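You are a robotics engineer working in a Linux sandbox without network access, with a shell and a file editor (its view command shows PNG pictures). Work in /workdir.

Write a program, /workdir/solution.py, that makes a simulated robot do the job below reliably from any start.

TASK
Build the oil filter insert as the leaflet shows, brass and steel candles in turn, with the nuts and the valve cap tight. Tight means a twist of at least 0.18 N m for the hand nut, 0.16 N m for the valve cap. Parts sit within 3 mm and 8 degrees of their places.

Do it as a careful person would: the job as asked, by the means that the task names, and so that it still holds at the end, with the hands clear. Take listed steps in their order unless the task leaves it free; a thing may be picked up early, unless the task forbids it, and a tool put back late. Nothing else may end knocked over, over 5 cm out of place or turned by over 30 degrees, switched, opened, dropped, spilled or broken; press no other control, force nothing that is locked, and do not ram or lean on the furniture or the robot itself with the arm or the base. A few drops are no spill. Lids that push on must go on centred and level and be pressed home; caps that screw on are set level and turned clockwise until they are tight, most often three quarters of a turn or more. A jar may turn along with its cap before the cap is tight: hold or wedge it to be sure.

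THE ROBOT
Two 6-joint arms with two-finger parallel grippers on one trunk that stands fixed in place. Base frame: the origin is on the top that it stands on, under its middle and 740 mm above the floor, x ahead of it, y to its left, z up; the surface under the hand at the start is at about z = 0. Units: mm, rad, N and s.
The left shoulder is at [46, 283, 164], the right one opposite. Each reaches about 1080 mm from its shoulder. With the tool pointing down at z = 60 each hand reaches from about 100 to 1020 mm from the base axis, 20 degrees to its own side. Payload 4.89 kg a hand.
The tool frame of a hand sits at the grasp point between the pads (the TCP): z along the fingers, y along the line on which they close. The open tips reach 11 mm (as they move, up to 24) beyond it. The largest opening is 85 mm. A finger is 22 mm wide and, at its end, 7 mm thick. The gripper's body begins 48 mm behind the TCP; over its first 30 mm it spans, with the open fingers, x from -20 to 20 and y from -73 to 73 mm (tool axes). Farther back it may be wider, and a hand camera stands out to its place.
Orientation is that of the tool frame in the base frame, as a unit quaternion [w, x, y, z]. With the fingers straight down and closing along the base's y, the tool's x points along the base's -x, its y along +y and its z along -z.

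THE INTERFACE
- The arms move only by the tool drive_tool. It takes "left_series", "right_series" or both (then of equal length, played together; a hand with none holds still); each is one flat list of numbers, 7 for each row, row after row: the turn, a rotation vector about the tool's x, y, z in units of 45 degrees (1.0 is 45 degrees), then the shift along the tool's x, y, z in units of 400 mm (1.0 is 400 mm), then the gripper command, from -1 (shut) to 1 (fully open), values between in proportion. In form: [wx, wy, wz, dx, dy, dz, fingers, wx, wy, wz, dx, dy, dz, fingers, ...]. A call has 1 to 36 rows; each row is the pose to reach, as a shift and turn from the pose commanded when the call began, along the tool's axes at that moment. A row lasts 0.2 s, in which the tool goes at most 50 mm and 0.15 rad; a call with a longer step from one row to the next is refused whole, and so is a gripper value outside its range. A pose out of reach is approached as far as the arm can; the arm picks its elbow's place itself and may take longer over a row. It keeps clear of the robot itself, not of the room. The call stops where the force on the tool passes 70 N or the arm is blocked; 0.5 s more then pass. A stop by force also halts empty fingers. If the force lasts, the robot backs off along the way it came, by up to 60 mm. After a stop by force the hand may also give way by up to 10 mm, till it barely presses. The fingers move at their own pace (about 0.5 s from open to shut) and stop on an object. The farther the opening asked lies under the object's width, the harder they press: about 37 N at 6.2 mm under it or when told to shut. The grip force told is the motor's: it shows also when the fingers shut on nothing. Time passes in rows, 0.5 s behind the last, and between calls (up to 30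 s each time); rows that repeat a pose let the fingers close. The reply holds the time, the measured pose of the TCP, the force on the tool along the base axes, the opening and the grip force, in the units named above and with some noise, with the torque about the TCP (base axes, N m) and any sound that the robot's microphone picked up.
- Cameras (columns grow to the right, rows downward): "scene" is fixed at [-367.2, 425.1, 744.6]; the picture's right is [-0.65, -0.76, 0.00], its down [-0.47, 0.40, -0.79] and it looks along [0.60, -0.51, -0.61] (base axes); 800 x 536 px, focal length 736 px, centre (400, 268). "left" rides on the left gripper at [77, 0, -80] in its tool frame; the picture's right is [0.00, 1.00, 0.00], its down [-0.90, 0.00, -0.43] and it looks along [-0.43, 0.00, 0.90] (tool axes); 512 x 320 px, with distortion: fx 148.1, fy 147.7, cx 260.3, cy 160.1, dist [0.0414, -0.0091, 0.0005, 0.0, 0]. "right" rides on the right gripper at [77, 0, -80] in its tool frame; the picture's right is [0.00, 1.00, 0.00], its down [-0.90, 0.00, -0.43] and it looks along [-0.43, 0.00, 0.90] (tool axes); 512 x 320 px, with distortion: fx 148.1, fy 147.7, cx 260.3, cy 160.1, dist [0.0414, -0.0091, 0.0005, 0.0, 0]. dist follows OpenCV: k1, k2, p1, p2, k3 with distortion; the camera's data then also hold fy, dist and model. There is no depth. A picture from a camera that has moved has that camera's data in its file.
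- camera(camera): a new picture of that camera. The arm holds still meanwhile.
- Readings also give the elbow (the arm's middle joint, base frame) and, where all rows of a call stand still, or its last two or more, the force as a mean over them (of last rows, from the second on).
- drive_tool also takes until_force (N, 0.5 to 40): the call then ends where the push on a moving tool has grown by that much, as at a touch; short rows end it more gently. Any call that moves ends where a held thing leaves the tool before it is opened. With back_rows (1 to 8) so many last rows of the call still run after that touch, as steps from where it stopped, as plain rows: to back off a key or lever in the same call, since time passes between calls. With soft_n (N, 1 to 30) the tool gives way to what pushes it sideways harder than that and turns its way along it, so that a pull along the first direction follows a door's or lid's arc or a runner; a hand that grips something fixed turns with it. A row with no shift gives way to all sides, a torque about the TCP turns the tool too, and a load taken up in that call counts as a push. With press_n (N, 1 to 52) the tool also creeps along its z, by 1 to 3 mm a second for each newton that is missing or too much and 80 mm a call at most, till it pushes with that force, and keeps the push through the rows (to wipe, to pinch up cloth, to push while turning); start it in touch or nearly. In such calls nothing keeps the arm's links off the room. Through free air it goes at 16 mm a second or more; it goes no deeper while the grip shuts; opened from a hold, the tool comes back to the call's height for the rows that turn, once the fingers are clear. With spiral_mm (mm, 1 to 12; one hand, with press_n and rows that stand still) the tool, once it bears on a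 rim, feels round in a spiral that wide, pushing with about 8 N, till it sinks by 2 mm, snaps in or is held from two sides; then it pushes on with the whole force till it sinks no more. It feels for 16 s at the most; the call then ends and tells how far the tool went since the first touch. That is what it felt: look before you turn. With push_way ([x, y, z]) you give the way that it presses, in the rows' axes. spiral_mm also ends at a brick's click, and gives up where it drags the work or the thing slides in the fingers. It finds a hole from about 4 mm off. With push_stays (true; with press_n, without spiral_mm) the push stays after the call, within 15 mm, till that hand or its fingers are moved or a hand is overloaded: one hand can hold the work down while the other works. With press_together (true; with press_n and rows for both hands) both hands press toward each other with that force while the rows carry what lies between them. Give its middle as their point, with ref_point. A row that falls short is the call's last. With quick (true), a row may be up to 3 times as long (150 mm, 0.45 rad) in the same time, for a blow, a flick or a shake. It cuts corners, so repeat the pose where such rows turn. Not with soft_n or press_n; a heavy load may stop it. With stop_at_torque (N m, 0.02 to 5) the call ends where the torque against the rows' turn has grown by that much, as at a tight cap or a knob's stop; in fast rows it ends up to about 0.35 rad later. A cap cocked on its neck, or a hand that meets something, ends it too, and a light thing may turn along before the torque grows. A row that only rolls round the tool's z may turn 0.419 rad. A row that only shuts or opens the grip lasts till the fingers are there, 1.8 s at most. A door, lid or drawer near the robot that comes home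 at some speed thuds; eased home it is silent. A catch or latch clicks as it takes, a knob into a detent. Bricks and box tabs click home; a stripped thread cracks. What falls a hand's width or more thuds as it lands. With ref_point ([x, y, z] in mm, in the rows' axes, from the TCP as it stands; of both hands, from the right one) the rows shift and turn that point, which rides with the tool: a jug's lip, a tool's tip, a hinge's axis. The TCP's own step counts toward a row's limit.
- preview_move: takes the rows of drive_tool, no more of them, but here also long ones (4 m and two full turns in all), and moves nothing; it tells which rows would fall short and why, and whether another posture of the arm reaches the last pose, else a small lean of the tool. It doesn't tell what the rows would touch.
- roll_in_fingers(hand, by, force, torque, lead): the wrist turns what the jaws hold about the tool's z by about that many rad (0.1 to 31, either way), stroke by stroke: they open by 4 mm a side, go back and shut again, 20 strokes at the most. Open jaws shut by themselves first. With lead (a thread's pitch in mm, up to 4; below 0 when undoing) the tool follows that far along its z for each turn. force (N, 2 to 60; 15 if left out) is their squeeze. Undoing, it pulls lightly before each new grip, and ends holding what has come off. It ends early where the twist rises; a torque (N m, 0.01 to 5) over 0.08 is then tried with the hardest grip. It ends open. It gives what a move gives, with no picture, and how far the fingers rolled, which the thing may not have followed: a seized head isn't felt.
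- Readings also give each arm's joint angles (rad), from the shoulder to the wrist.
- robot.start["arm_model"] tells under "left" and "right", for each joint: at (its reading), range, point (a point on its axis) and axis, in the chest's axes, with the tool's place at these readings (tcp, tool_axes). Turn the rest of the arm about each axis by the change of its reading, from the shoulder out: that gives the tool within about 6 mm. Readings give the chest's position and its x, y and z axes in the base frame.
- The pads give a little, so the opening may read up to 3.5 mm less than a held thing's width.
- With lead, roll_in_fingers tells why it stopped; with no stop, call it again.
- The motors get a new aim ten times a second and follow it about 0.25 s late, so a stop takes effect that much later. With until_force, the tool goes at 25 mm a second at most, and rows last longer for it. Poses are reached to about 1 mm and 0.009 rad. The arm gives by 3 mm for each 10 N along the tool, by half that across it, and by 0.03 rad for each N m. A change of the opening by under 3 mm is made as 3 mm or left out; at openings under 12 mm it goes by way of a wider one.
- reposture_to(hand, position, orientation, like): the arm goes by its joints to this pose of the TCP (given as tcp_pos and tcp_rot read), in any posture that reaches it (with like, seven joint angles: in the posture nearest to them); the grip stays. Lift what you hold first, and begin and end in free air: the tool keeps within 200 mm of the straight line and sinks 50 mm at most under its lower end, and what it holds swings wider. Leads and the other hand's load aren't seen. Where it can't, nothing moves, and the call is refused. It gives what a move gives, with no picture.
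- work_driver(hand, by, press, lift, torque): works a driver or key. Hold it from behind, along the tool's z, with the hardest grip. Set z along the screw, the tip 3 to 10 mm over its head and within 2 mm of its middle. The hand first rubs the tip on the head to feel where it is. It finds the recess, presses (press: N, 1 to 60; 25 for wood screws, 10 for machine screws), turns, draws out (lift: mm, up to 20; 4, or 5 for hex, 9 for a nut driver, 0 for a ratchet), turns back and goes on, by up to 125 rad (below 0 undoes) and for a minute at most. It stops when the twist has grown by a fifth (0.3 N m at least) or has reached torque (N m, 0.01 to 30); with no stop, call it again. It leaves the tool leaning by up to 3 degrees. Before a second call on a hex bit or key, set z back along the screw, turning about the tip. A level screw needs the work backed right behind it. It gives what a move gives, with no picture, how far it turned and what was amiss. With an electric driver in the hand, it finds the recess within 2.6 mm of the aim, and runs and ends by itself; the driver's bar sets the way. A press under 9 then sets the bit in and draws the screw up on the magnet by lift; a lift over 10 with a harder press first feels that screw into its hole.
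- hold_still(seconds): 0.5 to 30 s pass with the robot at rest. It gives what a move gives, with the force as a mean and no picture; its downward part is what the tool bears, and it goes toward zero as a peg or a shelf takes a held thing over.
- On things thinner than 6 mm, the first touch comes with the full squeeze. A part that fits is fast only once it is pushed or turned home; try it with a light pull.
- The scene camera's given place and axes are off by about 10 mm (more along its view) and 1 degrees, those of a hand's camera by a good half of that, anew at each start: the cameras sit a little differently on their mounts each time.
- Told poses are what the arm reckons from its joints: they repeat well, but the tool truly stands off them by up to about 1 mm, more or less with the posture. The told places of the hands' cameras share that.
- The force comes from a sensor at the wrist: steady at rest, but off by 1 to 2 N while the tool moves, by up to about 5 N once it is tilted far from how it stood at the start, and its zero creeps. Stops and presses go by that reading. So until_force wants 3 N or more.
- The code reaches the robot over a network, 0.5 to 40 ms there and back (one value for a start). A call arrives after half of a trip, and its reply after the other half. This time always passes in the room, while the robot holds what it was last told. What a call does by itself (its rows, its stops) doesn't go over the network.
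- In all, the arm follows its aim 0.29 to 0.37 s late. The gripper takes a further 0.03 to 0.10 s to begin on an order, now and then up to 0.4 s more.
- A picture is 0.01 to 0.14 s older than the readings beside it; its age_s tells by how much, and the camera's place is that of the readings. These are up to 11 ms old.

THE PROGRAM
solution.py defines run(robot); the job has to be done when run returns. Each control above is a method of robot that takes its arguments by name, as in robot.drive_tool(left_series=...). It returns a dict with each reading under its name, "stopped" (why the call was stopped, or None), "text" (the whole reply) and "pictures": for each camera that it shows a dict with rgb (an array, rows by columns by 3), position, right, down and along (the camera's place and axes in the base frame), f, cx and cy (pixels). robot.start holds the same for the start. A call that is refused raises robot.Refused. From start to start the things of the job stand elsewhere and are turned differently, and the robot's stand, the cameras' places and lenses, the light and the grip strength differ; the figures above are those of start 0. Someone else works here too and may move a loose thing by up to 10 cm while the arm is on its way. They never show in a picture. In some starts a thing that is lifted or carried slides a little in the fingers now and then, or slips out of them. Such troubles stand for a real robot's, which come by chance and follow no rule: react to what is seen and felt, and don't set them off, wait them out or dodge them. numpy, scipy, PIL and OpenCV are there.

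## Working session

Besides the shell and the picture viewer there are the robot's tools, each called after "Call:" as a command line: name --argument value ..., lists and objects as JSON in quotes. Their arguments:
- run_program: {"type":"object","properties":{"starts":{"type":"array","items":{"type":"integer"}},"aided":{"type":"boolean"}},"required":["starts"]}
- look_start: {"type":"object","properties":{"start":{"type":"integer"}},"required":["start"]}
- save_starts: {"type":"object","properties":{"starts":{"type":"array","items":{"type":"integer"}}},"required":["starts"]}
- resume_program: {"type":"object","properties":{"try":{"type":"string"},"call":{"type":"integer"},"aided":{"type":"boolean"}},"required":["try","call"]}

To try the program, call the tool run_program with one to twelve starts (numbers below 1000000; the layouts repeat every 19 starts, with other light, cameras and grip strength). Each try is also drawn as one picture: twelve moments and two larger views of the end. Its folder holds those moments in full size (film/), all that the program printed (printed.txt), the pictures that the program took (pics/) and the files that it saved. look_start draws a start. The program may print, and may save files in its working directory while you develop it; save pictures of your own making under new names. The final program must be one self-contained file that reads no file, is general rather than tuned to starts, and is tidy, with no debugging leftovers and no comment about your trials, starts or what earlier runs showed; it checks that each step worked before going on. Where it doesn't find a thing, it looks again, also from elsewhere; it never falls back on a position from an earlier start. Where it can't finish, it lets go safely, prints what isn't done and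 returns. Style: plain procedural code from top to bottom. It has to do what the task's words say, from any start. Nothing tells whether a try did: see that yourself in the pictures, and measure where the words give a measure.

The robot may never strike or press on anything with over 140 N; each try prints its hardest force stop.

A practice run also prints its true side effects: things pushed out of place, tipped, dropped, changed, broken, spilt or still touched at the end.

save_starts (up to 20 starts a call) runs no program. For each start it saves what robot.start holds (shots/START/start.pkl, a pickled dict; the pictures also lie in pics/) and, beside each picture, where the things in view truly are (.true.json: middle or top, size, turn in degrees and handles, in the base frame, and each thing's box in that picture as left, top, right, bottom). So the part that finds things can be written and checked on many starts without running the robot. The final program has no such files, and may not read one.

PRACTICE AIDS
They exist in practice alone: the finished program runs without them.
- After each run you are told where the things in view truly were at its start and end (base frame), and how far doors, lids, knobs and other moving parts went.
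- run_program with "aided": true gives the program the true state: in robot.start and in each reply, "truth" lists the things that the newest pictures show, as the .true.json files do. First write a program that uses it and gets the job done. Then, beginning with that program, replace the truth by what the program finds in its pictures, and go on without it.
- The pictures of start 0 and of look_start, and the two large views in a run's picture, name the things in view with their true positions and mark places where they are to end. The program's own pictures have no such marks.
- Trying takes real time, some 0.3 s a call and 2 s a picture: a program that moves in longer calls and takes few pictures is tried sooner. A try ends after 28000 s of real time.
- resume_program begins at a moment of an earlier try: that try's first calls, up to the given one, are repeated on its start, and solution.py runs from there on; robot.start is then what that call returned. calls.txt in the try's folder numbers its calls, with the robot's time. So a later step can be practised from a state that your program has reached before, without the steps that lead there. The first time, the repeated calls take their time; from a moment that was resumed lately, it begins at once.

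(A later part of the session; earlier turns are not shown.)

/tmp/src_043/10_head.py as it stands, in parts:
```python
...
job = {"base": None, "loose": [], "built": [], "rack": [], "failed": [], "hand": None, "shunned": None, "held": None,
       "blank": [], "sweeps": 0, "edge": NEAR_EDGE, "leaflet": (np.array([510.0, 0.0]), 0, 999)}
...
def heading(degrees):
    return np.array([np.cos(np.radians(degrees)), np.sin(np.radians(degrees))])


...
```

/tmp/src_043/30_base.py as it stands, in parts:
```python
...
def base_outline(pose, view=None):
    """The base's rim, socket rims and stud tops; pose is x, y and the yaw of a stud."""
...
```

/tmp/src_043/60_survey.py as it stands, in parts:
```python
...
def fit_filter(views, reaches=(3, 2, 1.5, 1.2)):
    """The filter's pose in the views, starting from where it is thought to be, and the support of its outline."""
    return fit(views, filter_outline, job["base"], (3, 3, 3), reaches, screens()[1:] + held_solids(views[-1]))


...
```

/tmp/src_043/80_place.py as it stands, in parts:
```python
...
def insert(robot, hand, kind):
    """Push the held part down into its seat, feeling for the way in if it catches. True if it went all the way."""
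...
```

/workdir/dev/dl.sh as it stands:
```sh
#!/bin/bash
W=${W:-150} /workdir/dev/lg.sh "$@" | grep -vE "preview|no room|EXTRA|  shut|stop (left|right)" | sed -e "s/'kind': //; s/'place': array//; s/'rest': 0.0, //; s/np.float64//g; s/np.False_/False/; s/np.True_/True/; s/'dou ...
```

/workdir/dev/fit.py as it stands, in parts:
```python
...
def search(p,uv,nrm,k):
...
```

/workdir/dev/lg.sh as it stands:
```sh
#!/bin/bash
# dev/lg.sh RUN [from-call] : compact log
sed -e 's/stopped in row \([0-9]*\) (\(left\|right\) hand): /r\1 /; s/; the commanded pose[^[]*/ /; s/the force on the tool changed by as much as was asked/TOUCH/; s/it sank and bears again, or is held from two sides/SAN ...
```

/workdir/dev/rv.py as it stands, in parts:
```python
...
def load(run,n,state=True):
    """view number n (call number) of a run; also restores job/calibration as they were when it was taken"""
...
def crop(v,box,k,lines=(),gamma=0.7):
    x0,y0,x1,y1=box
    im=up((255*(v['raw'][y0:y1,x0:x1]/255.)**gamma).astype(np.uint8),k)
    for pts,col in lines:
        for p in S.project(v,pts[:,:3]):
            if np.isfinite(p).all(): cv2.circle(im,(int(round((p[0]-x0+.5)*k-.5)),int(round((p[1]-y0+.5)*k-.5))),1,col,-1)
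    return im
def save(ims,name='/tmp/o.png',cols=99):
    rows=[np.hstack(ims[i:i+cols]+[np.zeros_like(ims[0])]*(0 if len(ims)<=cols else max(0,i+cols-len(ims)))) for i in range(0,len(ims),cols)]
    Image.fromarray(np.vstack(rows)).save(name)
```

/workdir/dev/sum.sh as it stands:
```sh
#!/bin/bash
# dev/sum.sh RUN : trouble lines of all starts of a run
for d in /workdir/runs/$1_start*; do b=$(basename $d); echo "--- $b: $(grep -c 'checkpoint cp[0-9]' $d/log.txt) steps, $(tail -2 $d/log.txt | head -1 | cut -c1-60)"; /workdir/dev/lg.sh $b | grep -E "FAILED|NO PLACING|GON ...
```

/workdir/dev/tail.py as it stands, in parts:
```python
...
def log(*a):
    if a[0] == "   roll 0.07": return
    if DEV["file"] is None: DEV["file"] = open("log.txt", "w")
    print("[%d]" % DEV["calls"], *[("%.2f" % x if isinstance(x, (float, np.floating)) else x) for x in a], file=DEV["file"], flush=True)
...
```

Call:
run_program --starts '[57,58,59,60,61,62,63,64,65,66]'

```text
start 57: the program ran to its end; ended at 1274 s after 736 calls; force stops 0; side effects: none; picture: runs/043_start57/film.png
truly, at the start (base frame, mm): filter base middle [309.0, -119.0, 63.0], turned -96.0 degrees; magnet core middle [448.0, -292.0, 35.0], turned 142.0 degrees; brass filter candle middle [232.0, 3.0, 50.0], turned -91.0 degrees; steel filter candle middle [307.0, -290.0, 50.0], turned -99.0 degrees; brass filter candle middle [312.0, 20.0, 50.0], turned -65.0 degrees; steel filter candle middle [244.0, -238.0, 50.0], turned -105.0 degrees; brass filter candle middle [401.0, -8.0, 50.0], turned -94.0 degrees; steel filter candle middle [378.0, -308.0, 50.0], turned -68.0 degrees; spacer tube middle [508.0, -26.0, 39.0], turned -118.0 degrees; thick washer middle [455.0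, -104.0, 16.0], turned -93.0 degrees; spacer tube middle [300.0, 65.0, 39.0], turned -61.0 degrees; thick washer middle [452.0, -159.0, 16.0], turned -93.0 degrees; spacer tube middle [325.0, 232.0, 39.0], turned -96.0 degrees; thick washer middle [449.0, -213.0, 16.0], turned -93.0 degrees; filter top plate middle [256.0, -448.0, 17.0], turned 154.0 degrees; valve poppet middle [186.0, 13.0, 8.0], turned -67.0 degrees
truly, at the end (base frame, mm): filter base middle [310.0, -119.0, 63.0], turned -96.0 degrees; brass filter candle middle [313.0, -175.0, 59.0], turned -117.0 degrees; steel filter candle middle [349.0, -159.0, 59.0], turned 13.0 degrees; brass filter candle middle [356.0, -88.0, 59.0], turned -29.0 degrees; steel filter candle middle [324.0, -65.0, 59.0], turned -59.0 degrees; brass filter candle middle [259.0, -94.0, 59.0], turned -83.0 degrees; steel filter candle middle [255.0, -133.0, 59.0], turned -121.0 degrees; thick washer middle [287.0, -68.0, 108.0], turned -89.0 degrees; filter top plate middle [309.0, -120.0, 117.0], turned 144.0 degrees; hand nut middle [286.0, -68.0, 117.0], turned 35.0 degrees; hand nut middle [365.0, -125.0, 117.0], turned 31.0 degrees; hand nut middle [277.0, -165.0, 117.0], turned -121.0 degrees; valve cap middle [309.0, -120.0, 135.0], turned 169.0 degrees
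The filter insert is built; its nuts and cap are tight.

start 58: the program ran to its end; ended at 1163 s after 704 calls; force stops 0; side effects: none; picture: runs/043_start58/film.png
truly, at the start (base frame, mm): filter base middle [315.0, -125.0, 63.0], turned -92.0 degrees; magnet core middle [442.0, -328.0, 35.0], turned -25.0 degrees; brass filter candle middle [321.0, 41.0, 50.0], turned -96.0 degrees; steel filter candle middle [168.0, -228.0, 50.0], turned -120.0 degrees; brass filter candle middle [347.0, -14.0, 50.0], turned -89.0 degrees; steel filter candle middle [311.0, -252.0, 50.0], turned -102.0 degrees; brass filter candle middle [371.0, 43.0, 50.0], turned -103.0 degrees; steel filter candle middle [378.0, -261.0, 50.0], turned -96.0 degrees; spacer tube middle [480.0, 71.0, 39.0], turned -98.0 degrees; thick washer middle [460.0, -9.0, 16.0], turned -87.0 degrees; spacer tube middle [499.0, 133.0, 39.0], turned -104.0 degrees; thick washer middle [462.0, -64.0, 16.0], turned -87.0 degrees; spacer tube middle [358.0, 106.0, 39.0], turned -84.0 degrees; thick washer middle [465.0, -119.0, 16.0], turned -87.0 degrees; filter top plate middle [287.0, -375.0, 17.0], turned -91.0 degrees; valve poppet middle [614.0, 79.0, 8.0], turned 114.0 degrees
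truly, at the end (base frame, mm): filter base middle [315.0, -125.0, 63.0], turned -92.0 degrees; brass filter candle middle [322.0, -181.0, 59.0], turned 28.0 degrees; steel filter candle middle [327.0, -71.0, 59.0], turned -149.0 degrees; brass filter candle middle [263.0, -103.0, 59.0], turned -172.0 degrees; brass filter candle middle [359.0, -91.0, 59.0], turned 85.0 degrees; steel filter candle middle [261.0, -142.0, 59.0], turned -109.0 degrees; spacer tube middle [290.0, -75.0, 61.0], turned -47.0 degrees; thick washer middle [371.0, -128.0, 108.0], turned -16.0 degrees; filter top plate middle [315.0, -125.0, 117.0], turned -92.0 degrees; valve spring middle [315.0, -125.0, 132.0], turned -73.0 degrees; hand nut middle [289.0, -75.0, 117.0], turned -155.0 degrees; hand nut middle [285.0, -172.0, 117.0], turned -92.0 degrees; hand nut middle [371.0, -127.0, 117.0], turned 164.0 degrees; valve cap middle [315.0, -125.0, 135.0], turned -132.0 degrees
The filter insert is built; its nuts and cap are tight.

start 59: the program ran to its end; ended at 1036 s after 620 calls; force stops 0; side effects: none; picture: runs/043_start59/film.png
truly, at the start (base frame, mm): filter base middle [300.0, 75.0, 63.0], turned 3.0 degrees; magnet core middle [262.0, -112.0, 35.0], turned -62.0 degrees; brass filter candle middle [168.0, 73.0, 50.0], turned -104.0 degrees; steel filter candle middle [191.0, 28.0, 50.0], turned -96.0 degrees; brass filter candle middle [302.0, 234.0, 50.0], turned -123.0 degrees; steel filter candle middle [302.0, -61.0, 50.0], turned -56.0 degrees; brass filter candle middle [399.0, 216.0, 50.0], turned -66.0 degrees; steel filter candle middle [405.0, -89.0, 50.0], turned -112.0 degrees; spacer tube middle [330.0, 339.0, 39.0],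 turned -114.0 degrees; thick washer middle [454.0, 109.0, 16.0], turned -97.0 degrees; spacer tube middle [389.0, 368.0, 39.0], turned -59.0 degrees; thick washer middle [447.0, 54.0, 16.0], turned -97.0 degrees; spacer tube middle [378.0, 262.0, 39.0], turned -95.0 degrees; thick washer middle [440.0, 0.0, 16.0], turned -97.0 degrees; filter top plate middle [191.0, -253.0, 17.0], turned -134.0 degrees; valve poppet middle [83.0, 108.0, 8.0], turned -20.0 degrees
truly, at the end (base frame, mm): filter base middle [299.0, 75.0, 63.0], turned 3.0 degrees; brass filter candle middle [354.0, 88.0, 59.0], turned 177.0 degrees; steel filter candle middle [243.0, 82.0, 59.0], turned -45.0 degrees; brass filter candle middle [261.0, 115.0, 59.0], turned -126.0 degrees; steel filter candle middle [321.0, 23.0, 59.0], turned -157.0 degrees; brass filter candle middle [283.0, 21.0, 59.0], turned 102.0 degrees; steel filter candle middle [333.0, 120.0, 59.0], turned 3.0 degrees; thick washer middle [349.0, 50.0, 108.0], turned 171.0 degrees; filter top plate middle [299.0, 75.0, 117.0], turned -117.0 degrees; hand nut middle [253.0, 44.0, 117.0], turned -102.0 degrees; hand nut middle [296.0, 131.0, 117.0], turned 12.0 degrees; hand nut middle [349.0, 50.0, 117.0], turned -115.0 degrees; valve cap middle [299.0, 75.0, 135.0], turned 150.0 degrees
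The filter insert is built; its nuts and cap are tight.

start 60: the program ran to its end; ended at 1493 s after 914 calls; force stops 0; side effects: none; picture: runs/043_start60/film.png
truly, at the start (base frame, mm): filter base middle [282.0, -138.0, 63.0], turned -91.0 degrees; magnet core middle [443.0, -393.0, 35.0], turned -163.0 degrees; brass filter candle middle [121.0, -124.0, 50.0], turned -117.0 degrees; steel filter candle middle [238.0, -274.0, 50.0], turned -111.0 degrees; brass filter candle middle [275.0, -28.0, 50.0], turned -60.0 degrees; steel filter candle middle [309.0, -289.0, 50.0], turned -67.0 degrees; brass filter candle middle [387.0, 44.0, 50.0], turned -81.0 degrees; steel filter candle middle [352.0, -272.0, 50.0], turned -93.0 degrees; spacer tube middle [454.0, 52.0, 39.0], turned -114.0 degrees; thick washer middle [433.0, -105.0, 16.0], turned -82.0 degrees; spacer tube middle [313.0, 177.0, 39.0], turned -74.0 degrees; thick washer middle [441.0, -159.0, 16.0], turned -82.0 degrees; spacer tube middle [478.0, 93.0, 39.0], turned -82.0 degrees; thick washer middle [448.0, -214.0, 16.0], turned -82.0 degrees; filter top plate middle [303.0, -435.0, 17.0], turned -25.0 degrees; valve poppet middle [311.0, 242.0, 8.0], turned -58.0 degrees
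truly, at the end (base frame, mm): filter base middle [282.0, -138.0, 63.0], turned -91.0 degrees; brass filter candle middle [230.0, -117.0, 59.0], turned -115.0 degrees; steel filter candle middle [229.0, -156.0, 59.0], turned -98.0 degrees; brass filter candle middle [290.0, -193.0, 59.0], turned 162.0 degrees; steel filter candle middle [293.0, -83.0, 59.0], turned -61.0 degrees; brass filter candle middle [326.0, -103.0, 59.0], turned -152.0 degrees; steel filter candle middle [324.0, -174.0, 59.0], turned 13.0 degrees; spacer tube middle [254.0, -89.0, 61.0], turned -121.0 degrees; thick washer middle [338.0, -139.0, 108.0], turned -125.0 degrees; filter top plate middle [282.0, -138.0, 117.0], turned -91.0 degrees; hand nut middle [253.0, -186.0, 117.0], turned 20.0 degrees; hand nut middle [338.0, -139.0, 117.0], turned 50.0 degrees; hand nut middle [255.0, -89.0, 117.0], turned -18.0 degrees; valve cap middle [282.0, -138.0, 135.0], turned 158.0 degrees
The filter insert is built; its nuts and cap are tight.

start 61: the program ran to its end; ended at 1296 s after 750 calls; force stops 0; side effects: none; picture: runs/043_start61/film.png
truly, at the start (base frame, mm): filter base middle [332.0, -110.0, 63.0], turned -92.0 degrees; magnet core middle [469.0, -304.0, 35.0], turned -77.0 degrees; brass filter candle middle [209.0, -90.0, 50.0], turned -72.0 degrees; steel filter candle middle [216.0, -133.0, 50.0], turned -71.0 degrees; brass filter candle middle [318.0, 7.0, 50.0], turned -93.0 degrees; steel filter candle middle [183.0, -185.0, 50.0], turned -66.0 degrees; brass filter candle middle [376.0, 0.0, 50.0], turned -61.0 degrees; steel filter candle middle [356.0, -274.0, 50.0], turned -122.0 degrees; spacer tube middle [517.0, 52.0,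 39.0], turned -54.0 degrees; thick washer middle [462.0, -59.0, 16.0], turned -90.0 degrees; spacer tube middle [455.0, 108.0, 39.0], turned -71.0 degrees; thick washer middle [462.0, -114.0, 16.0], turned -90.0 degrees; spacer tube middle [312.0, 174.0, 39.0], turned -87.0 degrees; thick washer middle [462.0, -169.0, 16.0], turned -90.0 degrees; filter top plate middle [341.0, -394.0, 17.0], turned 11.0 degrees; valve poppet middle [453.0, 177.0, 8.0], turned 114.0 degrees
truly, at the end (base frame, mm): filter base middle [332.0, -110.0, 63.0], turned -92.0 degrees; brass filter candle middle [376.0, -76.0, 59.0], turned 105.0 degrees; steel filter candle middle [374.0, -147.0, 59.0], turned -46.0 degrees; brass filter candle middle [340.0, -165.0, 59.0], turned -5.0 degrees; steel filter candle middle [344.0, -55.0, 59.0], turned -35.0 degrees; brass filter candle middle [281.0, -88.0, 59.0], turned 140.0 degrees; steel filter candle middle [279.0, -127.0, 59.0], turned -72.0 degrees; spacer tube middle [306.0, -60.0, 61.0], turned -28.0 degrees; thick washer middle [306.0, -61.0, 108.0], turned -83.0 degrees; filter top plate middle [333.0, -110.0, 117.0], turned 28.0 degrees; hand nut middle [306.0, -60.0, 117.0], turned -18.0 degrees; hand nut middle [303.0, -157.0, 117.0], turned 153.0 degrees; hand nut middle [388.0, -112.0, 117.0], turned 178.0 degrees; valve cap middle [333.0, -110.0, 135.0], turned -1.0 degrees
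The filter insert is built; its nuts and cap are tight.

start 62: the program ran to its end; ended at 1074 s after 641 calls; force stops 0; side effects: none; picture: runs/043_start62/film.png
truly, at the start (base frame, mm): filter base middle [309.0, -67.0, 63.0], turned -81.0 degrees; magnet core middle [115.0, -231.0, 35.0], turned -56.0 degrees; brass filter candle middle [140.0, 8.0, 50.0], turned -52.0 degrees; steel filter candle middle [290.0, -255.0, 50.0], turned -106.0 degrees; brass filter candle middle [342.0, 67.0, 50.0], turned -68.0 degrees; steel filter candle middle [263.0, -190.0, 50.0], turned -121.0 degrees; brass filter candle middle [406.0, 55.0, 50.0], turned -82.0 degrees; steel filter candle middle [376.0, -224.0, 50.0], turned -93.0 degrees; spacer tube middle [293.0, 102.0, 39.0], turned -104.0 degrees; thick washer middle [467.0, -17.0, 16.0], turned -91.0 degrees; spacer tube middle [455.0, 157.0, 39.0], turned -64.0 degrees; thick washer middle [466.0, -72.0, 16.0], turned -91.0 degrees; spacer tube middle [491.0, 159.0, 39.0], turned -93.0 degrees; thick washer middle [465.0, -127.0, 16.0], turned -91.0 degrees; filter top plate middle [363.0, -391.0, 17.0], turned -43.0 degrees; valve poppet middle [150.0, -38.0, 8.0], turned -153.0 degrees
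truly, at the end (base frame, mm): filter base middle [309.0, -67.0, 63.0], turned -81.0 degrees; brass filter candle middle [327.0, -120.0, 59.0], turned 55.0 degrees; steel filter candle middle [357.0, -96.0, 59.0], turned 6.0 degrees; brass filter candle middle [254.0, -57.0, 59.0], turned 19.0 degrees; steel filter candle middle [311.0, -11.0, 59.0], turned 139.0 degrees; brass filter candle middle [346.0, -25.0, 59.0], turned -146.0 degrees; steel filter candle middle [260.0, -95.0, 59.0], turned -126.0 degrees; spacer tube middle [274.0, -24.0, 61.0], turned -65.0 degrees; thick washer middle [365.0, -58.0, 108.0], turned -119.0 degrees; filter top plate middle [309.0, -67.0, 117.0], turned -81.0 degrees; hand nut middle [274.0, -24.0, 117.0], turned 97.0 degrees; hand nut middle [289.0, -120.0, 117.0], turned -106.0 degrees; hand nut middle [364.0, -58.0, 117.0], turned 127.0 degrees; valve cap middle [309.0, -67.0, 135.0], turned -38.0 degrees
The filter insert is built; its nuts and cap are tight.

start 63: the program ran to its end; ended at 1163 s after 695 calls; force stops 0; side effects: none; picture: runs/043_start63/film.png
truly, at the start (base frame, mm): filter base middle [281.0, -145.0, 63.0], turned 93.0 degrees; magnet core middle [401.0, -330.0, 35.0], turned -30.0 degrees; brass filter candle middle [139.0, -122.0, 50.0], turned -70.0 degrees; steel filter candle middle [144.0, -198.0, 50.0], turned -88.0 degrees; brass filter candle middle [341.0, 30.0, 50.0], turned -107.0 degrees; steel filter candle middle [397.0, -193.0, 50.0], turned -108.0 degrees; brass filter candle middle [275.0, 70.0, 50.0], turned -84.0 degrees; steel filter candle middle [343.0, -280.0, 50.0], turned -74.0 degrees; spacer tube middle [528.0, 20.0, 39.0], turned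 -67.0 degrees; thick washer middle [464.0, -55.0, 16.0], turned -93.0 degrees; thick washer middle [462.0, -110.0, 16.0], turned -93.0 degrees; spacer tube middle [350.0, 81.0, 39.0], turned -92.0 degrees; thick washer middle [459.0, -165.0, 16.0], turned -93.0 degrees; filter top plate middle [256.0, -399.0, 17.0], turned 13.0 degrees; valve poppet middle [477.0, 237.0, 8.0], turned 19.0 degrees; hand nut middle [478.0, 120.0, 7.0], turned 5.0 degrees
truly, at the end (base frame, mm): filter base middle [281.0, -145.0, 63.0], turned 92.0 degrees; magnet core middle [281.0, -145.0, 45.0], turned -84.0 degrees; brass filter candle middle [269.0, -90.0, 59.0], turned -52.0 degrees; steel filter candle middle [333.0, -124.0, 59.0], turned -39.0 degrees; brass filter candle middle [334.0, -162.0, 59.0], turned -88.0 degrees; steel filter candle middle [274.0, -201.0, 59.0], turned -102.0 degrees; brass filter candle middle [239.0, -183.0, 59.0], turned 29.0 degrees; steel filter candle middle [237.0, -110.0, 59.0], turned -108.0 degrees; thick washer middle [310.0, -192.0, 108.0], turned 146.0 degrees; spacer tube middle [225.0, -147.0, 61.0], turned -147.0 degrees; thick washer middle [307.0, -96.0, 108.0], turned -113.0 degrees; spacer tube middle [307.0, -96.0, 61.0], turned -65.0 degrees; thick washer middle [224.0, -147.0, 108.0], turned -9.0 degrees; filter top plate middle [280.0, -146.0, 117.0], turned -28.0 degrees; hand nut middle [225.0, -147.0, 117.0], turned 10.0 degrees; hand nut middle [311.0, -192.0, 117.0], turned 130.0 degrees
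The filter insert is built; its nuts and cap are tight.

start 64: the program ran to its end; ended at 1096 s after 695 calls; force stops 0; side effects: none; picture: runs/043_start64/film.png
truly, at the start (base frame, mm): filter base middle [333.0, -28.0, 63.0], turned -95.0 degrees; magnet core middle [210.0, -47.0, 35.0], turned 121.0 degrees; brass filter candle middle [200.0, 75.0, 50.0], turned -69.0 degrees; steel filter candle middle [190.0, -104.0, 50.0], turned -84.0 degrees; brass filter candle middle [272.0, 84.0, 50.0], turned -71.0 degrees; steel filter candle middle [271.0, -141.0, 50.0], turned -59.0 degrees; brass filter candle middle [354.0, 126.0, 50.0], turned -94.0 degrees; steel filter candle middle [432.0, -154.0, 50.0], turned -105.0 degrees; spacer tube middle [509.0, 167.0, 39.0], turned -60.0 degrees; thick washer middle [478.0, 44.0, 16.0], turned -91.0 degrees; spacer tube middle [421.0, 163.0, 39.0], turned -75.0 degrees; thick washer middle [478.0, -11.0, 16.0], turned -91.0 degrees; spacer tube middle [344.0, 166.0, 39.0], turned -74.0 degrees; thick washer middle [477.0, -66.0, 16.0], turned -91.0 degrees; filter top plate middle [207.0, -296.0, 17.0], turned -75.0 degrees; valve poppet middle [326.0, 391.0, 8.0], turned -108.0 degrees
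truly, at the end (base frame, mm): filter base middle [333.0, -27.0, 63.0], turned -96.0 degrees; brass filter candle middle [336.0, -83.0, 59.0], turned -1.0 degrees; steel filter candle middle [278.0, -41.0, 59.0], turned -33.0 degrees; brass filter candle middle [283.0, -3.0, 59.0], turned -32.0 degrees; steel filter candle middle [371.0, -68.0, 59.0], turned -128.0 degrees; brass filter candle middle [380.0, 4.0, 59.0], turned -137.0 degrees; steel filter candle middle [349.0, 26.0, 59.0], turned -151.0 degrees; thick washer middle [389.0, -34.0, 108.0], turned 178.0 degrees; thick washer middle [299.0, -72.0, 108.0], turned 43.0 degrees; filter top plate middle [333.0, -28.0, 117.0], turned -97.0 degrees; valve spring middle [333.0, -28.0, 132.0], turned -125.0 degrees; hand nut middle [388.0, -34.0, 117.0], turned 66.0 degrees; hand nut middle [300.0, -72.0, 117.0], turned -105.0 degrees; hand nut middle [310.0, 24.0, 117.0], turned -117.0 degrees; valve cap middle [333.0, -28.0, 135.0], turned 55.0 degrees
The filter insert is built; its nuts and cap are tight.

start 65: the program ran to its end; ended at 1292 s after 777 calls; force stops 0; side effects: none; picture: runs/043_start65/film.png
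truly, at the start (base frame, mm): filter base middle [283.0, -122.0, 63.0], turned -92.0 degrees; magnet core middle [447.0, -296.0, 35.0], turned 61.0 degrees; brass filter candle middle [237.0, -4.0, 50.0], turned -111.0 degrees; steel filter candle middle [240.0, -259.0, 50.0], turned -122.0 degrees; brass filter candle middle [301.0, 20.0, 50.0], turned -71.0 degrees; steel filter candle middle [304.0, -250.0, 50.0], turned -69.0 degrees; brass filter candle middle [300.0, 65.0, 50.0], turned -65.0 degrees; steel filter candle middle [317.0, -300.0, 50.0], turned -94.0 degrees; spacer tube middle [391.0, 96.0, 39.0], turned -97.0 degrees; thick washer middle [414.0, -106.0, 16.0], turned -83.0 degrees; spacer tube middle [453.0, 133.0, 39.0], turned -71.0 degrees; thick washer middle [420.0, -161.0, 16.0], turned -83.0 degrees; spacer tube middle [366.0, 220.0, 39.0], turned -80.0 degrees; thick washer middle [427.0, -215.0, 16.0], turned -83.0 degrees; filter top plate middle [261.0, -429.0, 17.0], turned 117.0 degrees; valve poppet middle [291.0, 135.0, 8.0], turned -2.0 degrees
truly, at the end (base frame, mm): filter base middle [283.0, -122.0, 63.0], turned -92.0 degrees; brass filter candle middle [327.0, -87.0, 59.0], turned 83.0 degrees; steel filter candle middle [324.0, -159.0, 59.0], turned 149.0 degrees; brass filter candle middle [291.0, -177.0, 59.0], turned 45.0 degrees; steel filter candle middle [229.0, -139.0, 59.0], turned -133.0 degrees; brass filter candle middle [231.0, -100.0, 59.0], turned 40.0 degrees; thick washer middle [339.0, -123.0, 108.0], turned -19.0 degrees; filter top plate middle [284.0, -121.0, 117.0], turned 148.0 degrees; hand nut middle [339.0, -123.0, 117.0], turned 55.0 degrees; hand nut middle [253.0, -169.0, 117.0], turned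 -171.0 degrees; hand nut middle [256.0, -72.0, 117.0], turned -102.0 degrees; valve cap middle [284.0, -121.0, 135.0], turned -133.0 degrees
The filter insert is built; its nuts and cap are tight.

start 66: the program ran to its end; ended at 1378 s after 821 calls; force stops 0; side effects: none; picture: runs/043_start66/film.png
truly, at the start (base frame, mm): filter base middle [330.0, -14.0, 63.0], turned -97.0 degrees; magnet core middle [322.0, -291.0, 35.0], turned -40.0 degrees; brass filter candle middle [188.0, 108.0, 50.0], turned -73.0 degrees; steel filter candle middle [310.0, -202.0, 50.0], turned -77.0 degrees; brass filter candle middle [280.0, 117.0, 50.0], turned -92.0 degrees; steel filter candle middle [226.0, -152.0, 50.0], turned -60.0 degrees; brass filter candle middle [295.0, 165.0, 50.0], turned -68.0 degrees; steel filter candle middle [421.0, -183.0, 50.0], turned -81.0 degrees; spacer tube middle [393.0, 95.0, 39.0], turned -98.0 degrees; thick washer middle [465.0, 30.0, 16.0], turned -90.0 degrees; spacer tube middle [489.0, 131.0, 39.0], turned -77.0 degrees; thick washer middle [465.0, -25.0, 16.0], turned -90.0 degrees; spacer tube middle [449.0, 300.0, 39.0], turned -89.0 degrees; thick washer middle [465.0, -80.0, 16.0], turned -90.0 degrees; filter top plate middle [187.0, -273.0, 17.0], turned -86.0 degrees; valve poppet middle [238.0, 222.0, 8.0], turned 123.0 degrees
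truly, at the end (base frame, mm): filter base middle [330.0, -14.0, 63.0], turned -98.0 degrees; brass filter candle middle [280.0, 12.0, 59.0], turned 1.0 degrees; steel filter candle middle [367.0, -56.0, 59.0], turned 39.0 degrees; brass filter candle middle [331.0, -70.0, 59.0], turned -43.0 degrees; steel filter candle middle [348.0, 39.0, 59.0], turned -131.0 degrees; brass filter candle middle [377.0, 15.0, 59.0], turned 125.0 degrees; steel filter candle middle [275.0, -25.0, 59.0], turned -33.0 degrees; thick washer middle [385.0, -22.0, 108.0], turned 80.0 degrees; thick washer middle [309.0, 38.0, 108.0], turned -86.0 degrees; filter top plate middle [330.0, -14.0, 117.0], turned -99.0 degrees; hand nut middle [295.0, -58.0, 117.0], turned -48.0 degrees; hand nut middle [385.0, -22.0, 117.0], turned 144.0 degrees; hand nut middle [309.0, 38.0, 117.0], turned -176.0 degrees; valve cap middle [330.0, -14.0, 135.0], turned 120.0 degrees
The filter insert is built; its nuts and cap are tight.
```

```bash
cd /workdir && dev/sum.sh 043; grep -h "tighten" runs/043_start*/log.txt | python3 -c "
import sys,re
for l in sys.stdin:
    m=re.search(r'tighten \[(.*)\] ([\d.]+)',l); v=[float(x) for x in m[1].split()]
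    print('%.2f/%d/%d'%(max(v),len(v)-2,float(m[2])),end=' ')
"; echo; grep -c -E "JAMMED|NUDGE|faint|NO GRASP" runs/043_start*/log.txt
```

```text
--- 043_start57: 20 steps, [736] end clock 1273.90 real 2223
[123] PICK FAILED True 10.00
[489] DROPPED
--- 043_start58: 20 steps, [704] end clock 1163.30 real 2462
--- 043_start59: 20 steps, [620] end clock 1035.70 real 1993
--- 043_start60: 20 steps, [914] end clock 1492.90 real 3028
[138] held brass candle [ 0.29 -0.15 0.28 0.04 0.74 0. ] 0.57 SLID [ 0.17 -0.04 15.22 0.35 0.01 0. ] 0.93
[138] PLACE FAILED 22.10 [ 229.9 -118.2 251.3]
[196] DROPPED
[592] DROPPED
[616] stock: missing {'nut': 1}
--- 043_start61: 20 steps, [750] end clock 1296.30 real 2262
[104] PICK FAILED True 5.20
[462] EXTRA {'heard': 'thud'}
[464] DROPPED
--- 043_start62: 20 steps, [641] end clock 1074.40 real 2074
--- 043_start63: 20 steps, [695] end clock 1162.80 real 2109
[258] held spacer [0.13 0.22 0.4 0.01 0.3 0. ] 0.69 SLID [0.04 0.13 1.6 0.48 3.65 0. ] 0.89
[258] PLACE FAILED 17.70 [ 309.3 -192.2 237.7]
[277] held spacer [ 0.1 -0.21 0.19 0.03 0.08 0. ] 0.34 SLID [ 0.14 0.1 20.19 0.32 1.7 0. ] 0.77
[277] PLACE FAILED 17.20 [ 308.8 -192.6 237.8]
[295] EXTRA {'heard': 'thud'}
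[297] DROPPED
--- 043_start64: 20 steps, [695] end clock 1096.10 real 2445
--- 043_start65: 20 steps, [777] end clock 1292.30 real 3008
[260] DROPPED
--- 043_start66: 20 steps, [821] end clock 1378.30 real 3127
[288] FILTER found [330.85 -14.55 56.54] 0.00 was [330.35 -13.55 112.54]
[300] FILTER found [298.49 -13.2 143.15] 0.25 was [330.35 -13.55 112.54]
[300] PLACE FAILED 29.70 [330.6 -13.7 302. ]
[362] PICK FAILED False 34.00
0.33/5/32 0.38/3/33 0.44/6/32 0.30/5/32 0.31/5/32 0.35/7/33 0.34/7/32 0.32/21/25 0.31/17/25 0.30/10/26 0.32/16/25 0.30/21/25 0.30/19/25 0.29/5/25 0.31/7/35 0.33/2/35 0.44/2/35 0.44/2/36 0.41/4/35 0.39/3/35 0.30/8/35 0.27/24/26 0.31/24/26 0.25/24/25 0.31/17/26 0.28/24/25 0.28/24/25 0.28/9/25 0.45/2/42 0.32/3/42 0.40/2/42 0.43/5/42 0.40/5/42 0.41/2/42 0.37/5/42 0.41/3/41 0.43/5/41 0.37/6/41 0.46/4/41 0.36/6/42 0.44/2/41 0.32/7/39 0.38/3/38 0.40/2/37 0.41/2/37 0.39/5/37 0.41/2/37 0.43/4/37 0.31/4/37 0.31/15/28 0.27/24/27 0.31/24/28 0.33/23/28 0.32/18/28 0.29/12/27 0.39/7/27 0.27/24/24 0.28/24/24 0.28/24/24 0.27/24/24 0.27/24/24 0.33/17/24 0.31/7/25 0.24/24/22 0.25/24/21 0.22/24/21 0.20/24/21 0.25/24/21 0.24/24/21 0.28/7/20 
runs/043_start57/log.txt:0
runs/043_start58/log.txt:0
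runs/043_start59/log.txt:0
runs/043_start60/log.txt:4
runs/043_start61/log.txt:0
runs/043_start62/log.txt:0
runs/043_start63/log.txt:0
runs/043_start64/log.txt:0
runs/043_start65/log.txt:0
runs/043_start66/log.txt:0
```

View /workdir/runs/043_start63/film.png

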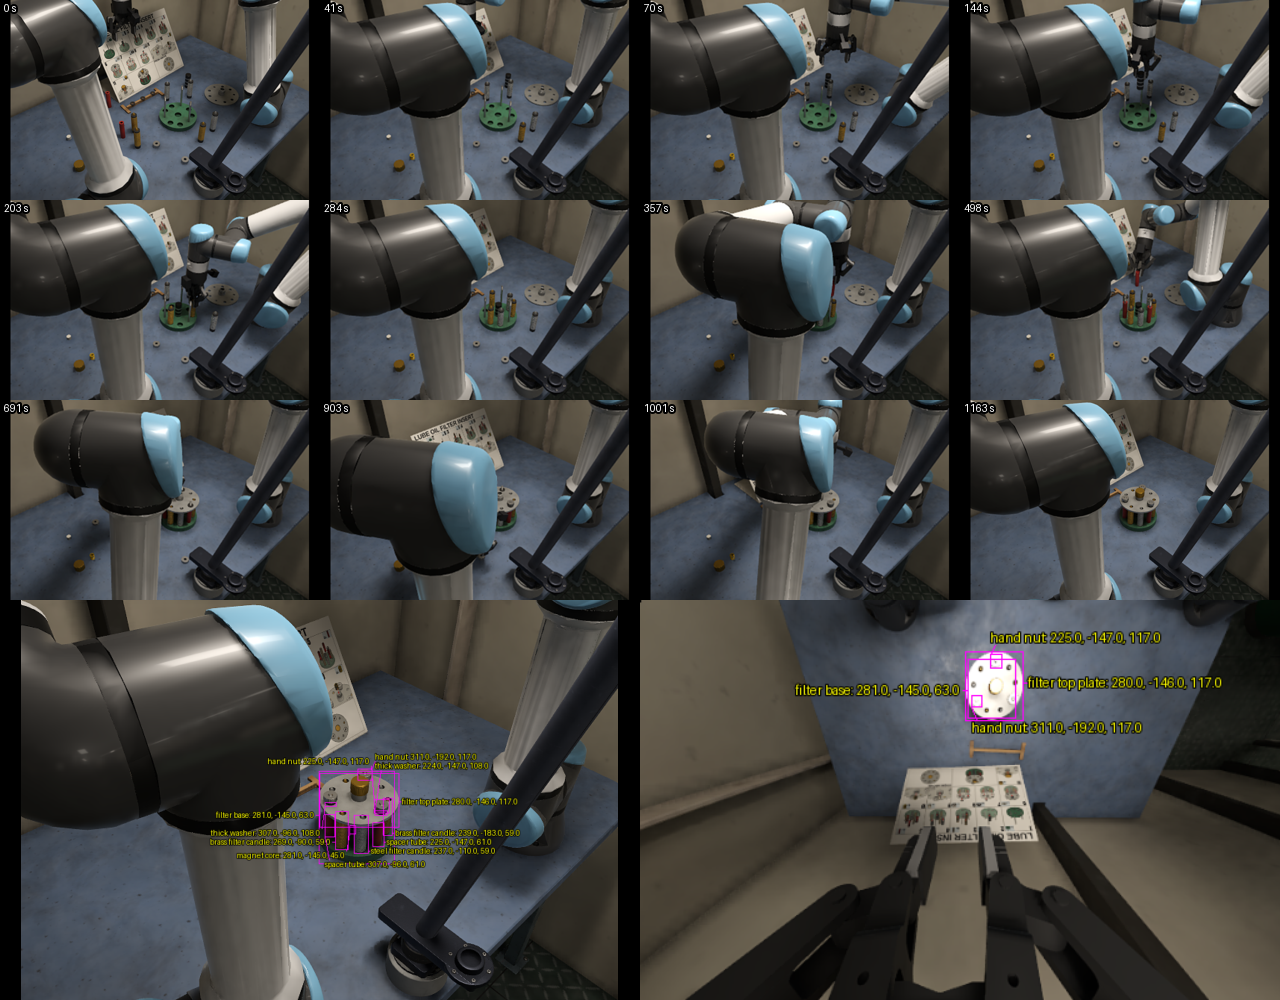

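```bash
cd /workdir && dev/dl.sh 043_start66 268 375 | grep -v "roll " | cut -c1-150 | head -60; echo; dev/dl.sh 043_start60 585 720 | grep -v "roll " | cut -c1-150 | head -40
```

```text
[268] seen [-0.24 0.52] None 0.85
[270] seen [ 0.04 -0.03] None 0.89
[272] shut 30.00 21.00 [ 0.52 -0. 31.5 ]
[274] place plate None -100 gap 16.90
[276] held plate [ 0.05 -0.14 2.18 0.11 -0.18 -2.44] 0.82 other [-0.59 -0.1 6.38 0.06 5.85 -2.16] 0.49
[276] filter [0.68 0.07 0.34] 0.42
[288] FILTER found [330.85 -14.55 56.54] 0.00 was [330.35 -13.55 112.54]
[300] FILTER found [298.49 -13.2 143.15] 0.25 was [330.35 -13.55 112.54]
[300] PLACE FAILED 29.70 [330.6 -13.7 302. ]
[303] set down {'plate', ([460., 400.]), 'way': None, 'flipped': False, } [ 459.79 399.46 33.68 -
[307] grasp plate [460. 400.] None left [-123.47 0. 0. ] 41.00 score 14.00 refused 0
[309] seen [0.45 0.2 ] None 0.88
[311] seen [-0.51 -0.33] None 0.86
[313] shut 30.00 22.10 [ 0.12 -0. 32. ]
[315] place plate None -93 gap 17.10
[317] held plate [ 0.13 -0.34 -0.41 -0. -0.18 0.24] 0.78 other [-0.37 -0.13 2.21 0.58 4.02 0.23] 0.51
[317] filter [ 0.41 -0.65 -0.95] 0.54
[319] off [331. -14.42 131.11]
[320] first [330.5 -14.02 111.11] [0.1, -0.1, -2.6]
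[321] second [330.6 -14.13 101.11] [-0.6, 1.6, 5.6]
[325] seated plate [330.76 -14.21 100. ] 0.83
[325] filter [-0.53 0.28 0.62] 0.59
[325] == checkpoint cp11.pkl clock 512.90 real 707
[326] grasp washer [465.73 -80.07] None left [-89.03 0. 0. ] 34.00 score 9.14 refused 0
[328] seen [-0.61 0.34] None 0.65
[330] seen [-0.5 -0.19] None 0.70
[332] shut 22.10 22.40 [-0.15 0. 22.6 ]
[334] place washer 0 -80 gap 1.80
[336] held washer [ 0.07 -0.22 0.18 -0. -0.01 0. ] 0.81 other [ 0.07 -0.22 0.18 -0. -0.01 0. ] 0
[336] filter [ 0.11 -0.28 -0.61] 0.53
[337] off [309.41 38.01 131.32]
[338] first [309.24 37.6 111.82] [-2.9, -1.0, 1.6]
[339] second [309.17 37.64 107.72] [-4.8, 0.8, 5.6]
[343] seated washer [309.73 37.86 106. ] 0.75
[343] filter [-0.36 -0.36 -0.78] 0.52
[343] == checkpoint cp12.pkl clock 540.70 real 756
[344] grasp washer [465.58 30.02] None left [-90.2 -15. 0. ] 34.00 score 4.94 refused 0
[346] seen [ 0.15 -0. ] None 0.61
[348] seen [-0.49 -0.63] None 0.77
[350] shut 22.10 21.80 [-0.04 -0. 22.81]
[354] set down {'washer', ([380., 180.]), 'way': None, 'flipped': False, } [378.71 185.88 22. -77
[358] grasp washer [380. 180.] None left [-77.45 0. 0. ] 34.00 score 14.60 refused 0
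[360] seen [ 0.46 -0.38] None 0.64
[362] seen [ 3.37 -0.63] None 0.28
[362] PICK FAILED False 34.00

[585] seen [ 0.03 -0.07] None 0.80
[587] shut 26.00 26.10 [-0.07 0. 26.1 ]
[589] place nut 240 50 gap 12.00
[592] DROPPED
[604] rack 0.11 [507.8 -75.5] [168. 0.]
[604] faint nut [544.55 59.49] 0.00 34.95 0.18
[616] attitude nut [0.53 0.49] [95.62 0.38 35.51 0.38 50.27 0.37]
[616] inspected {'nut', ([538.81, 50.37]), 'way': None, 'flipped': False, } 0.53
[616] stock: missing {'nut': 1}
[659] rack 0.65 [ 442. -160.] [-23.38 166.37]
[659] found nut [460.25 328.63] 0.00 None 0.76
[659] stock: missing {}
[672] attitude nut [0.69 0.34] [157.4 0.31 136.27 0.29 137.91 0.28]
[672] inspected {'nut', ([460.26, 328.44]), 'way': None, 'flipped': False, } 0.69
[673] grasp nut [460.26 328.44] None left [6.02 0. 0. ] 38.00 score 14.10 refused 0
[675] seen [-0.24 -0.15] None 0.86
[677] seen [0.22 0.27] None 0.83
[679] shut 25.60 26.10 [-0.44 -0. 26.9 ]
[681] place nut 240 50 gap 12.90
[683] held nut [ 0.53 0.34 1.51 -0. 0.06 0. ] 0.59 other [ 0.53 0.34 1.51 -0. 0.06 0. ] 0
[683] filter [-0.72 0.73 -0.36] 0.65
[684] off [ 252.77 -185.06 131.19]
[685] first [ 252.5 -185.81 119.59] [-1.2, -2.0, 7.0]
[686] second [ 252.45 -185.83 119.59] [-1.0, -2.0, 7.2]
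```

```bash
cd /workdir && for d in runs/043_start* runs/027_start*; do grep -h "\]   filter " $d/log.txt | awk -v n=$(basename $d) '{v[NR]=$NF} END{asort(v); printf "%s n=%d min %s %s %s med %s\n", n, NR, v[1], v[2], v[3], v[int(NR/2)]}' 2>/dev/null || grep -h "\]   filter " $d/log.txt | awk '{print $NF}' | sort -n | head -3 | tr '\n' ' '; done; echo; grep -h calibrated runs/043_start*/log.txt | cut -c1-130; cat > /tmp/t.py <<'E'
import sys; sys.path.insert(0,'/workdir/dev')
from rv import *
S.log=lambda *a:None
ims=[]
for n in (276,279):
    v=load('043_start66',n); ims.append(crop(v,(110,0,410,260),2,[(S.base_outline(S.job['base'])[0][::2],(255,0,0))]))
save(ims)
E
python3 /tmp/t.py
```

```text
043_start57 n=50 min 0.46 0.50 0.53 med 0.77
043_start58 n=50 min 0.73 0.74 0.75 med 0.89
043_start59 n=50 min 0.52 0.60 0.61 med 0.78
043_start60 n=50 min 0.46 0.46 0.54 med 0.71
043_start61 n=50 min 0.57 0.68 0.71 med 0.85
043_start62 n=50 min 0.62 0.70 0.71 med 0.86
043_start63 n=50 min 0.52 0.53 0.54 med 0.74
043_start64 n=50 min 0.56 0.56 0.57 med 0.75
043_start65 n=50 min 0.55 0.57 0.62 med 0.78
043_start66 n=51 min 0.42 0.49 0.52 med 0.75
027_start38 n=50 min 0.71 0.73 0.75 med 0.89
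027_start40 n=50 min 0.55 0.57 0.60 med 0.75
027_start41 n=44 min 0.65 0.66 0.67 med 0.83
027_start43 n=50 min 0.57 0.69 0.72 med 0.90
027_start44 n=50 min 0.55 0.57 0.57 med 0.79
027_start45 n=50 min 0.46 0.49 0.54 med 0.72
027_start47 n=50 min 0.55 0.57 0.57 med 0.83
027_start48 n=35 min 0.65 0.69 0.70 med 0.85
027_start51 n=50 min 0.60 0.65 0.68 med 0.83
027_start56 n=57 min 0.56 0.58 0.60 med 0.80

[60] calibrated right [ 309.59 -118.89  114.58] 0.82 [ 0.32  1.97 -2.07 -0.35 -0.47  0.6 ]
[76] calibrated left [ 309.43 -118.71  114.49] 0.89 [ 1.56 -4.4  -4.92 -0.52  0.64  0.76]
[60] calibrated right [ 314.7  -124.6   117.87] 0.92 [-2.54 -3.11  8.8  -0.23  0.26 -0.93]
[76] calibrated left [ 314.89 -125.01  117.77] 0.93 [ 5.39  5.11 -7.77 -0.01  0.29  0.42]
[60] calibrated right [299.73  74.66  93.43] 0.85 [-8.17  0.19 -6.14 -0.13  0.96 -0.61]
[76] calibrated left [300.46  74.95  93.26] 0.88 [-4.74 -1.03  7.95 -0.15 -0.86  0.02]
[60] calibrated right [ 281.73 -137.8   119.2 ] 0.89 [-2.69  7.   -4.93  0.44  0.34  0.18]
[76] calibrated left [ 281.53 -137.69   -0.58] 0.79 [ 1.13 -1.66  7.28  0.03 -0.9   0.24]
[60] calibrated right [ 332.16 -109.85  118.25] 0.88 [ 2.69  4.66 -2.9  -1.14  1.14  0.13]
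[76] calibrated left [ 332.18 -109.76  118.18] 0.89 [-3.2   2.85 -4.96  0.09 -0.44  0.2 ]
[60] calibrated right [309.13 -67.61   9.19] 0.88 [-2.31  1.64 -3.45  0.05  0.4  -0.75]
[76] calibrated left [309.56 -66.97   9.24] 0.83 [ 0.04  1.54  3.52  1.18 -0.02  0.65]
[60] calibrated right [ 281.16 -144.54   62.79] 0.89 [ 6.44  1.21  8.98  0.25 -0.98 -0.61]
[76] calibrated left [ 280.97 -144.84   62.85] 0.82 [ 0.78  4.85 -2.32  0.32  0.39 -1.43]
[60] calibrated right [333.24 -27.64 114.59] 0.85 [ 2.43  3.71 -0.67 -0.15  0.75 -0.23]
[76] calibrated left [333.22 -27.62 114.78] 0.84 [ 1.09 -1.38 -1.5   0.01  1.51 -0.69]
[60] calibrated right [ 283.13 -121.85  118.18] 0.85 [ 0.74  4.75 -5.85 -1.13 -0.47  0.4 ]
[76] calibrated left [ 283.65 -121.6    -1.6 ] 0.90 [10.68  1.11 11.16 -0.46 -0.46  0.98]
[60] calibrated right [330.28 -14.08 112.81] 0.89 [ 0.1   4.76 -1.36 -1.13  0.19 -0.03]
[76] calibrated left [330.84 -13.82 112.73] 0.75 [ 1.44  0.03  0.61 -0.03 -0.7   0.18]
```

View /tmp/o.png

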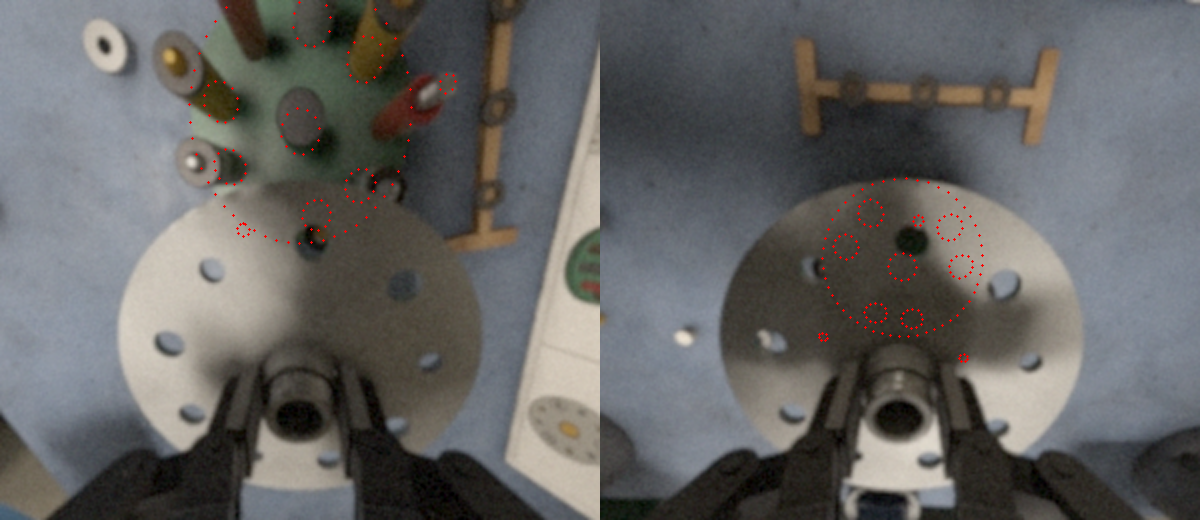

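```bash
cd /workdir && cat > /tmp/t.py <<'E'
import sys,re; sys.path.insert(0,'/workdir/dev')
from rv import *
S.log=lambda *a:None
rng=np.random.default_rng(0); bad=[]
for run in ('043_start66','043_start58','043_start60'):
    cs=[int(m) for m in re.findall(r"\[(\d+)\]   filter ",open(f'/workdir/runs/{run}/log.txt').read())]
    for c in cs[::2]:
        v=load(run,c); true=S.job['base'].copy()
        for k in range(8):
            S.job['base']=true+np.r_[rng.uniform(8,100)*S.heading(rng.uniform(0,360)),rng.uniform(-15,15)]
            p,s=S.fit_filter([v])
            if np.linalg.norm((p-true)[:2])>2.5: bad.append(s)
bad=np.sort(bad); print(len(bad), bad[-12:], np.percentile(bad,[50,90,99]))
E
time python3 /tmp/t.py
```

```text
599 [0.29 0.29 0.3  0.31 0.31 0.32 0.32 0.34 0.34 0.35 0.36 0.45] [0.14 0.22 0.32]
real	0m13.013s
user	0m12.709s
sys	0m0.419s
```

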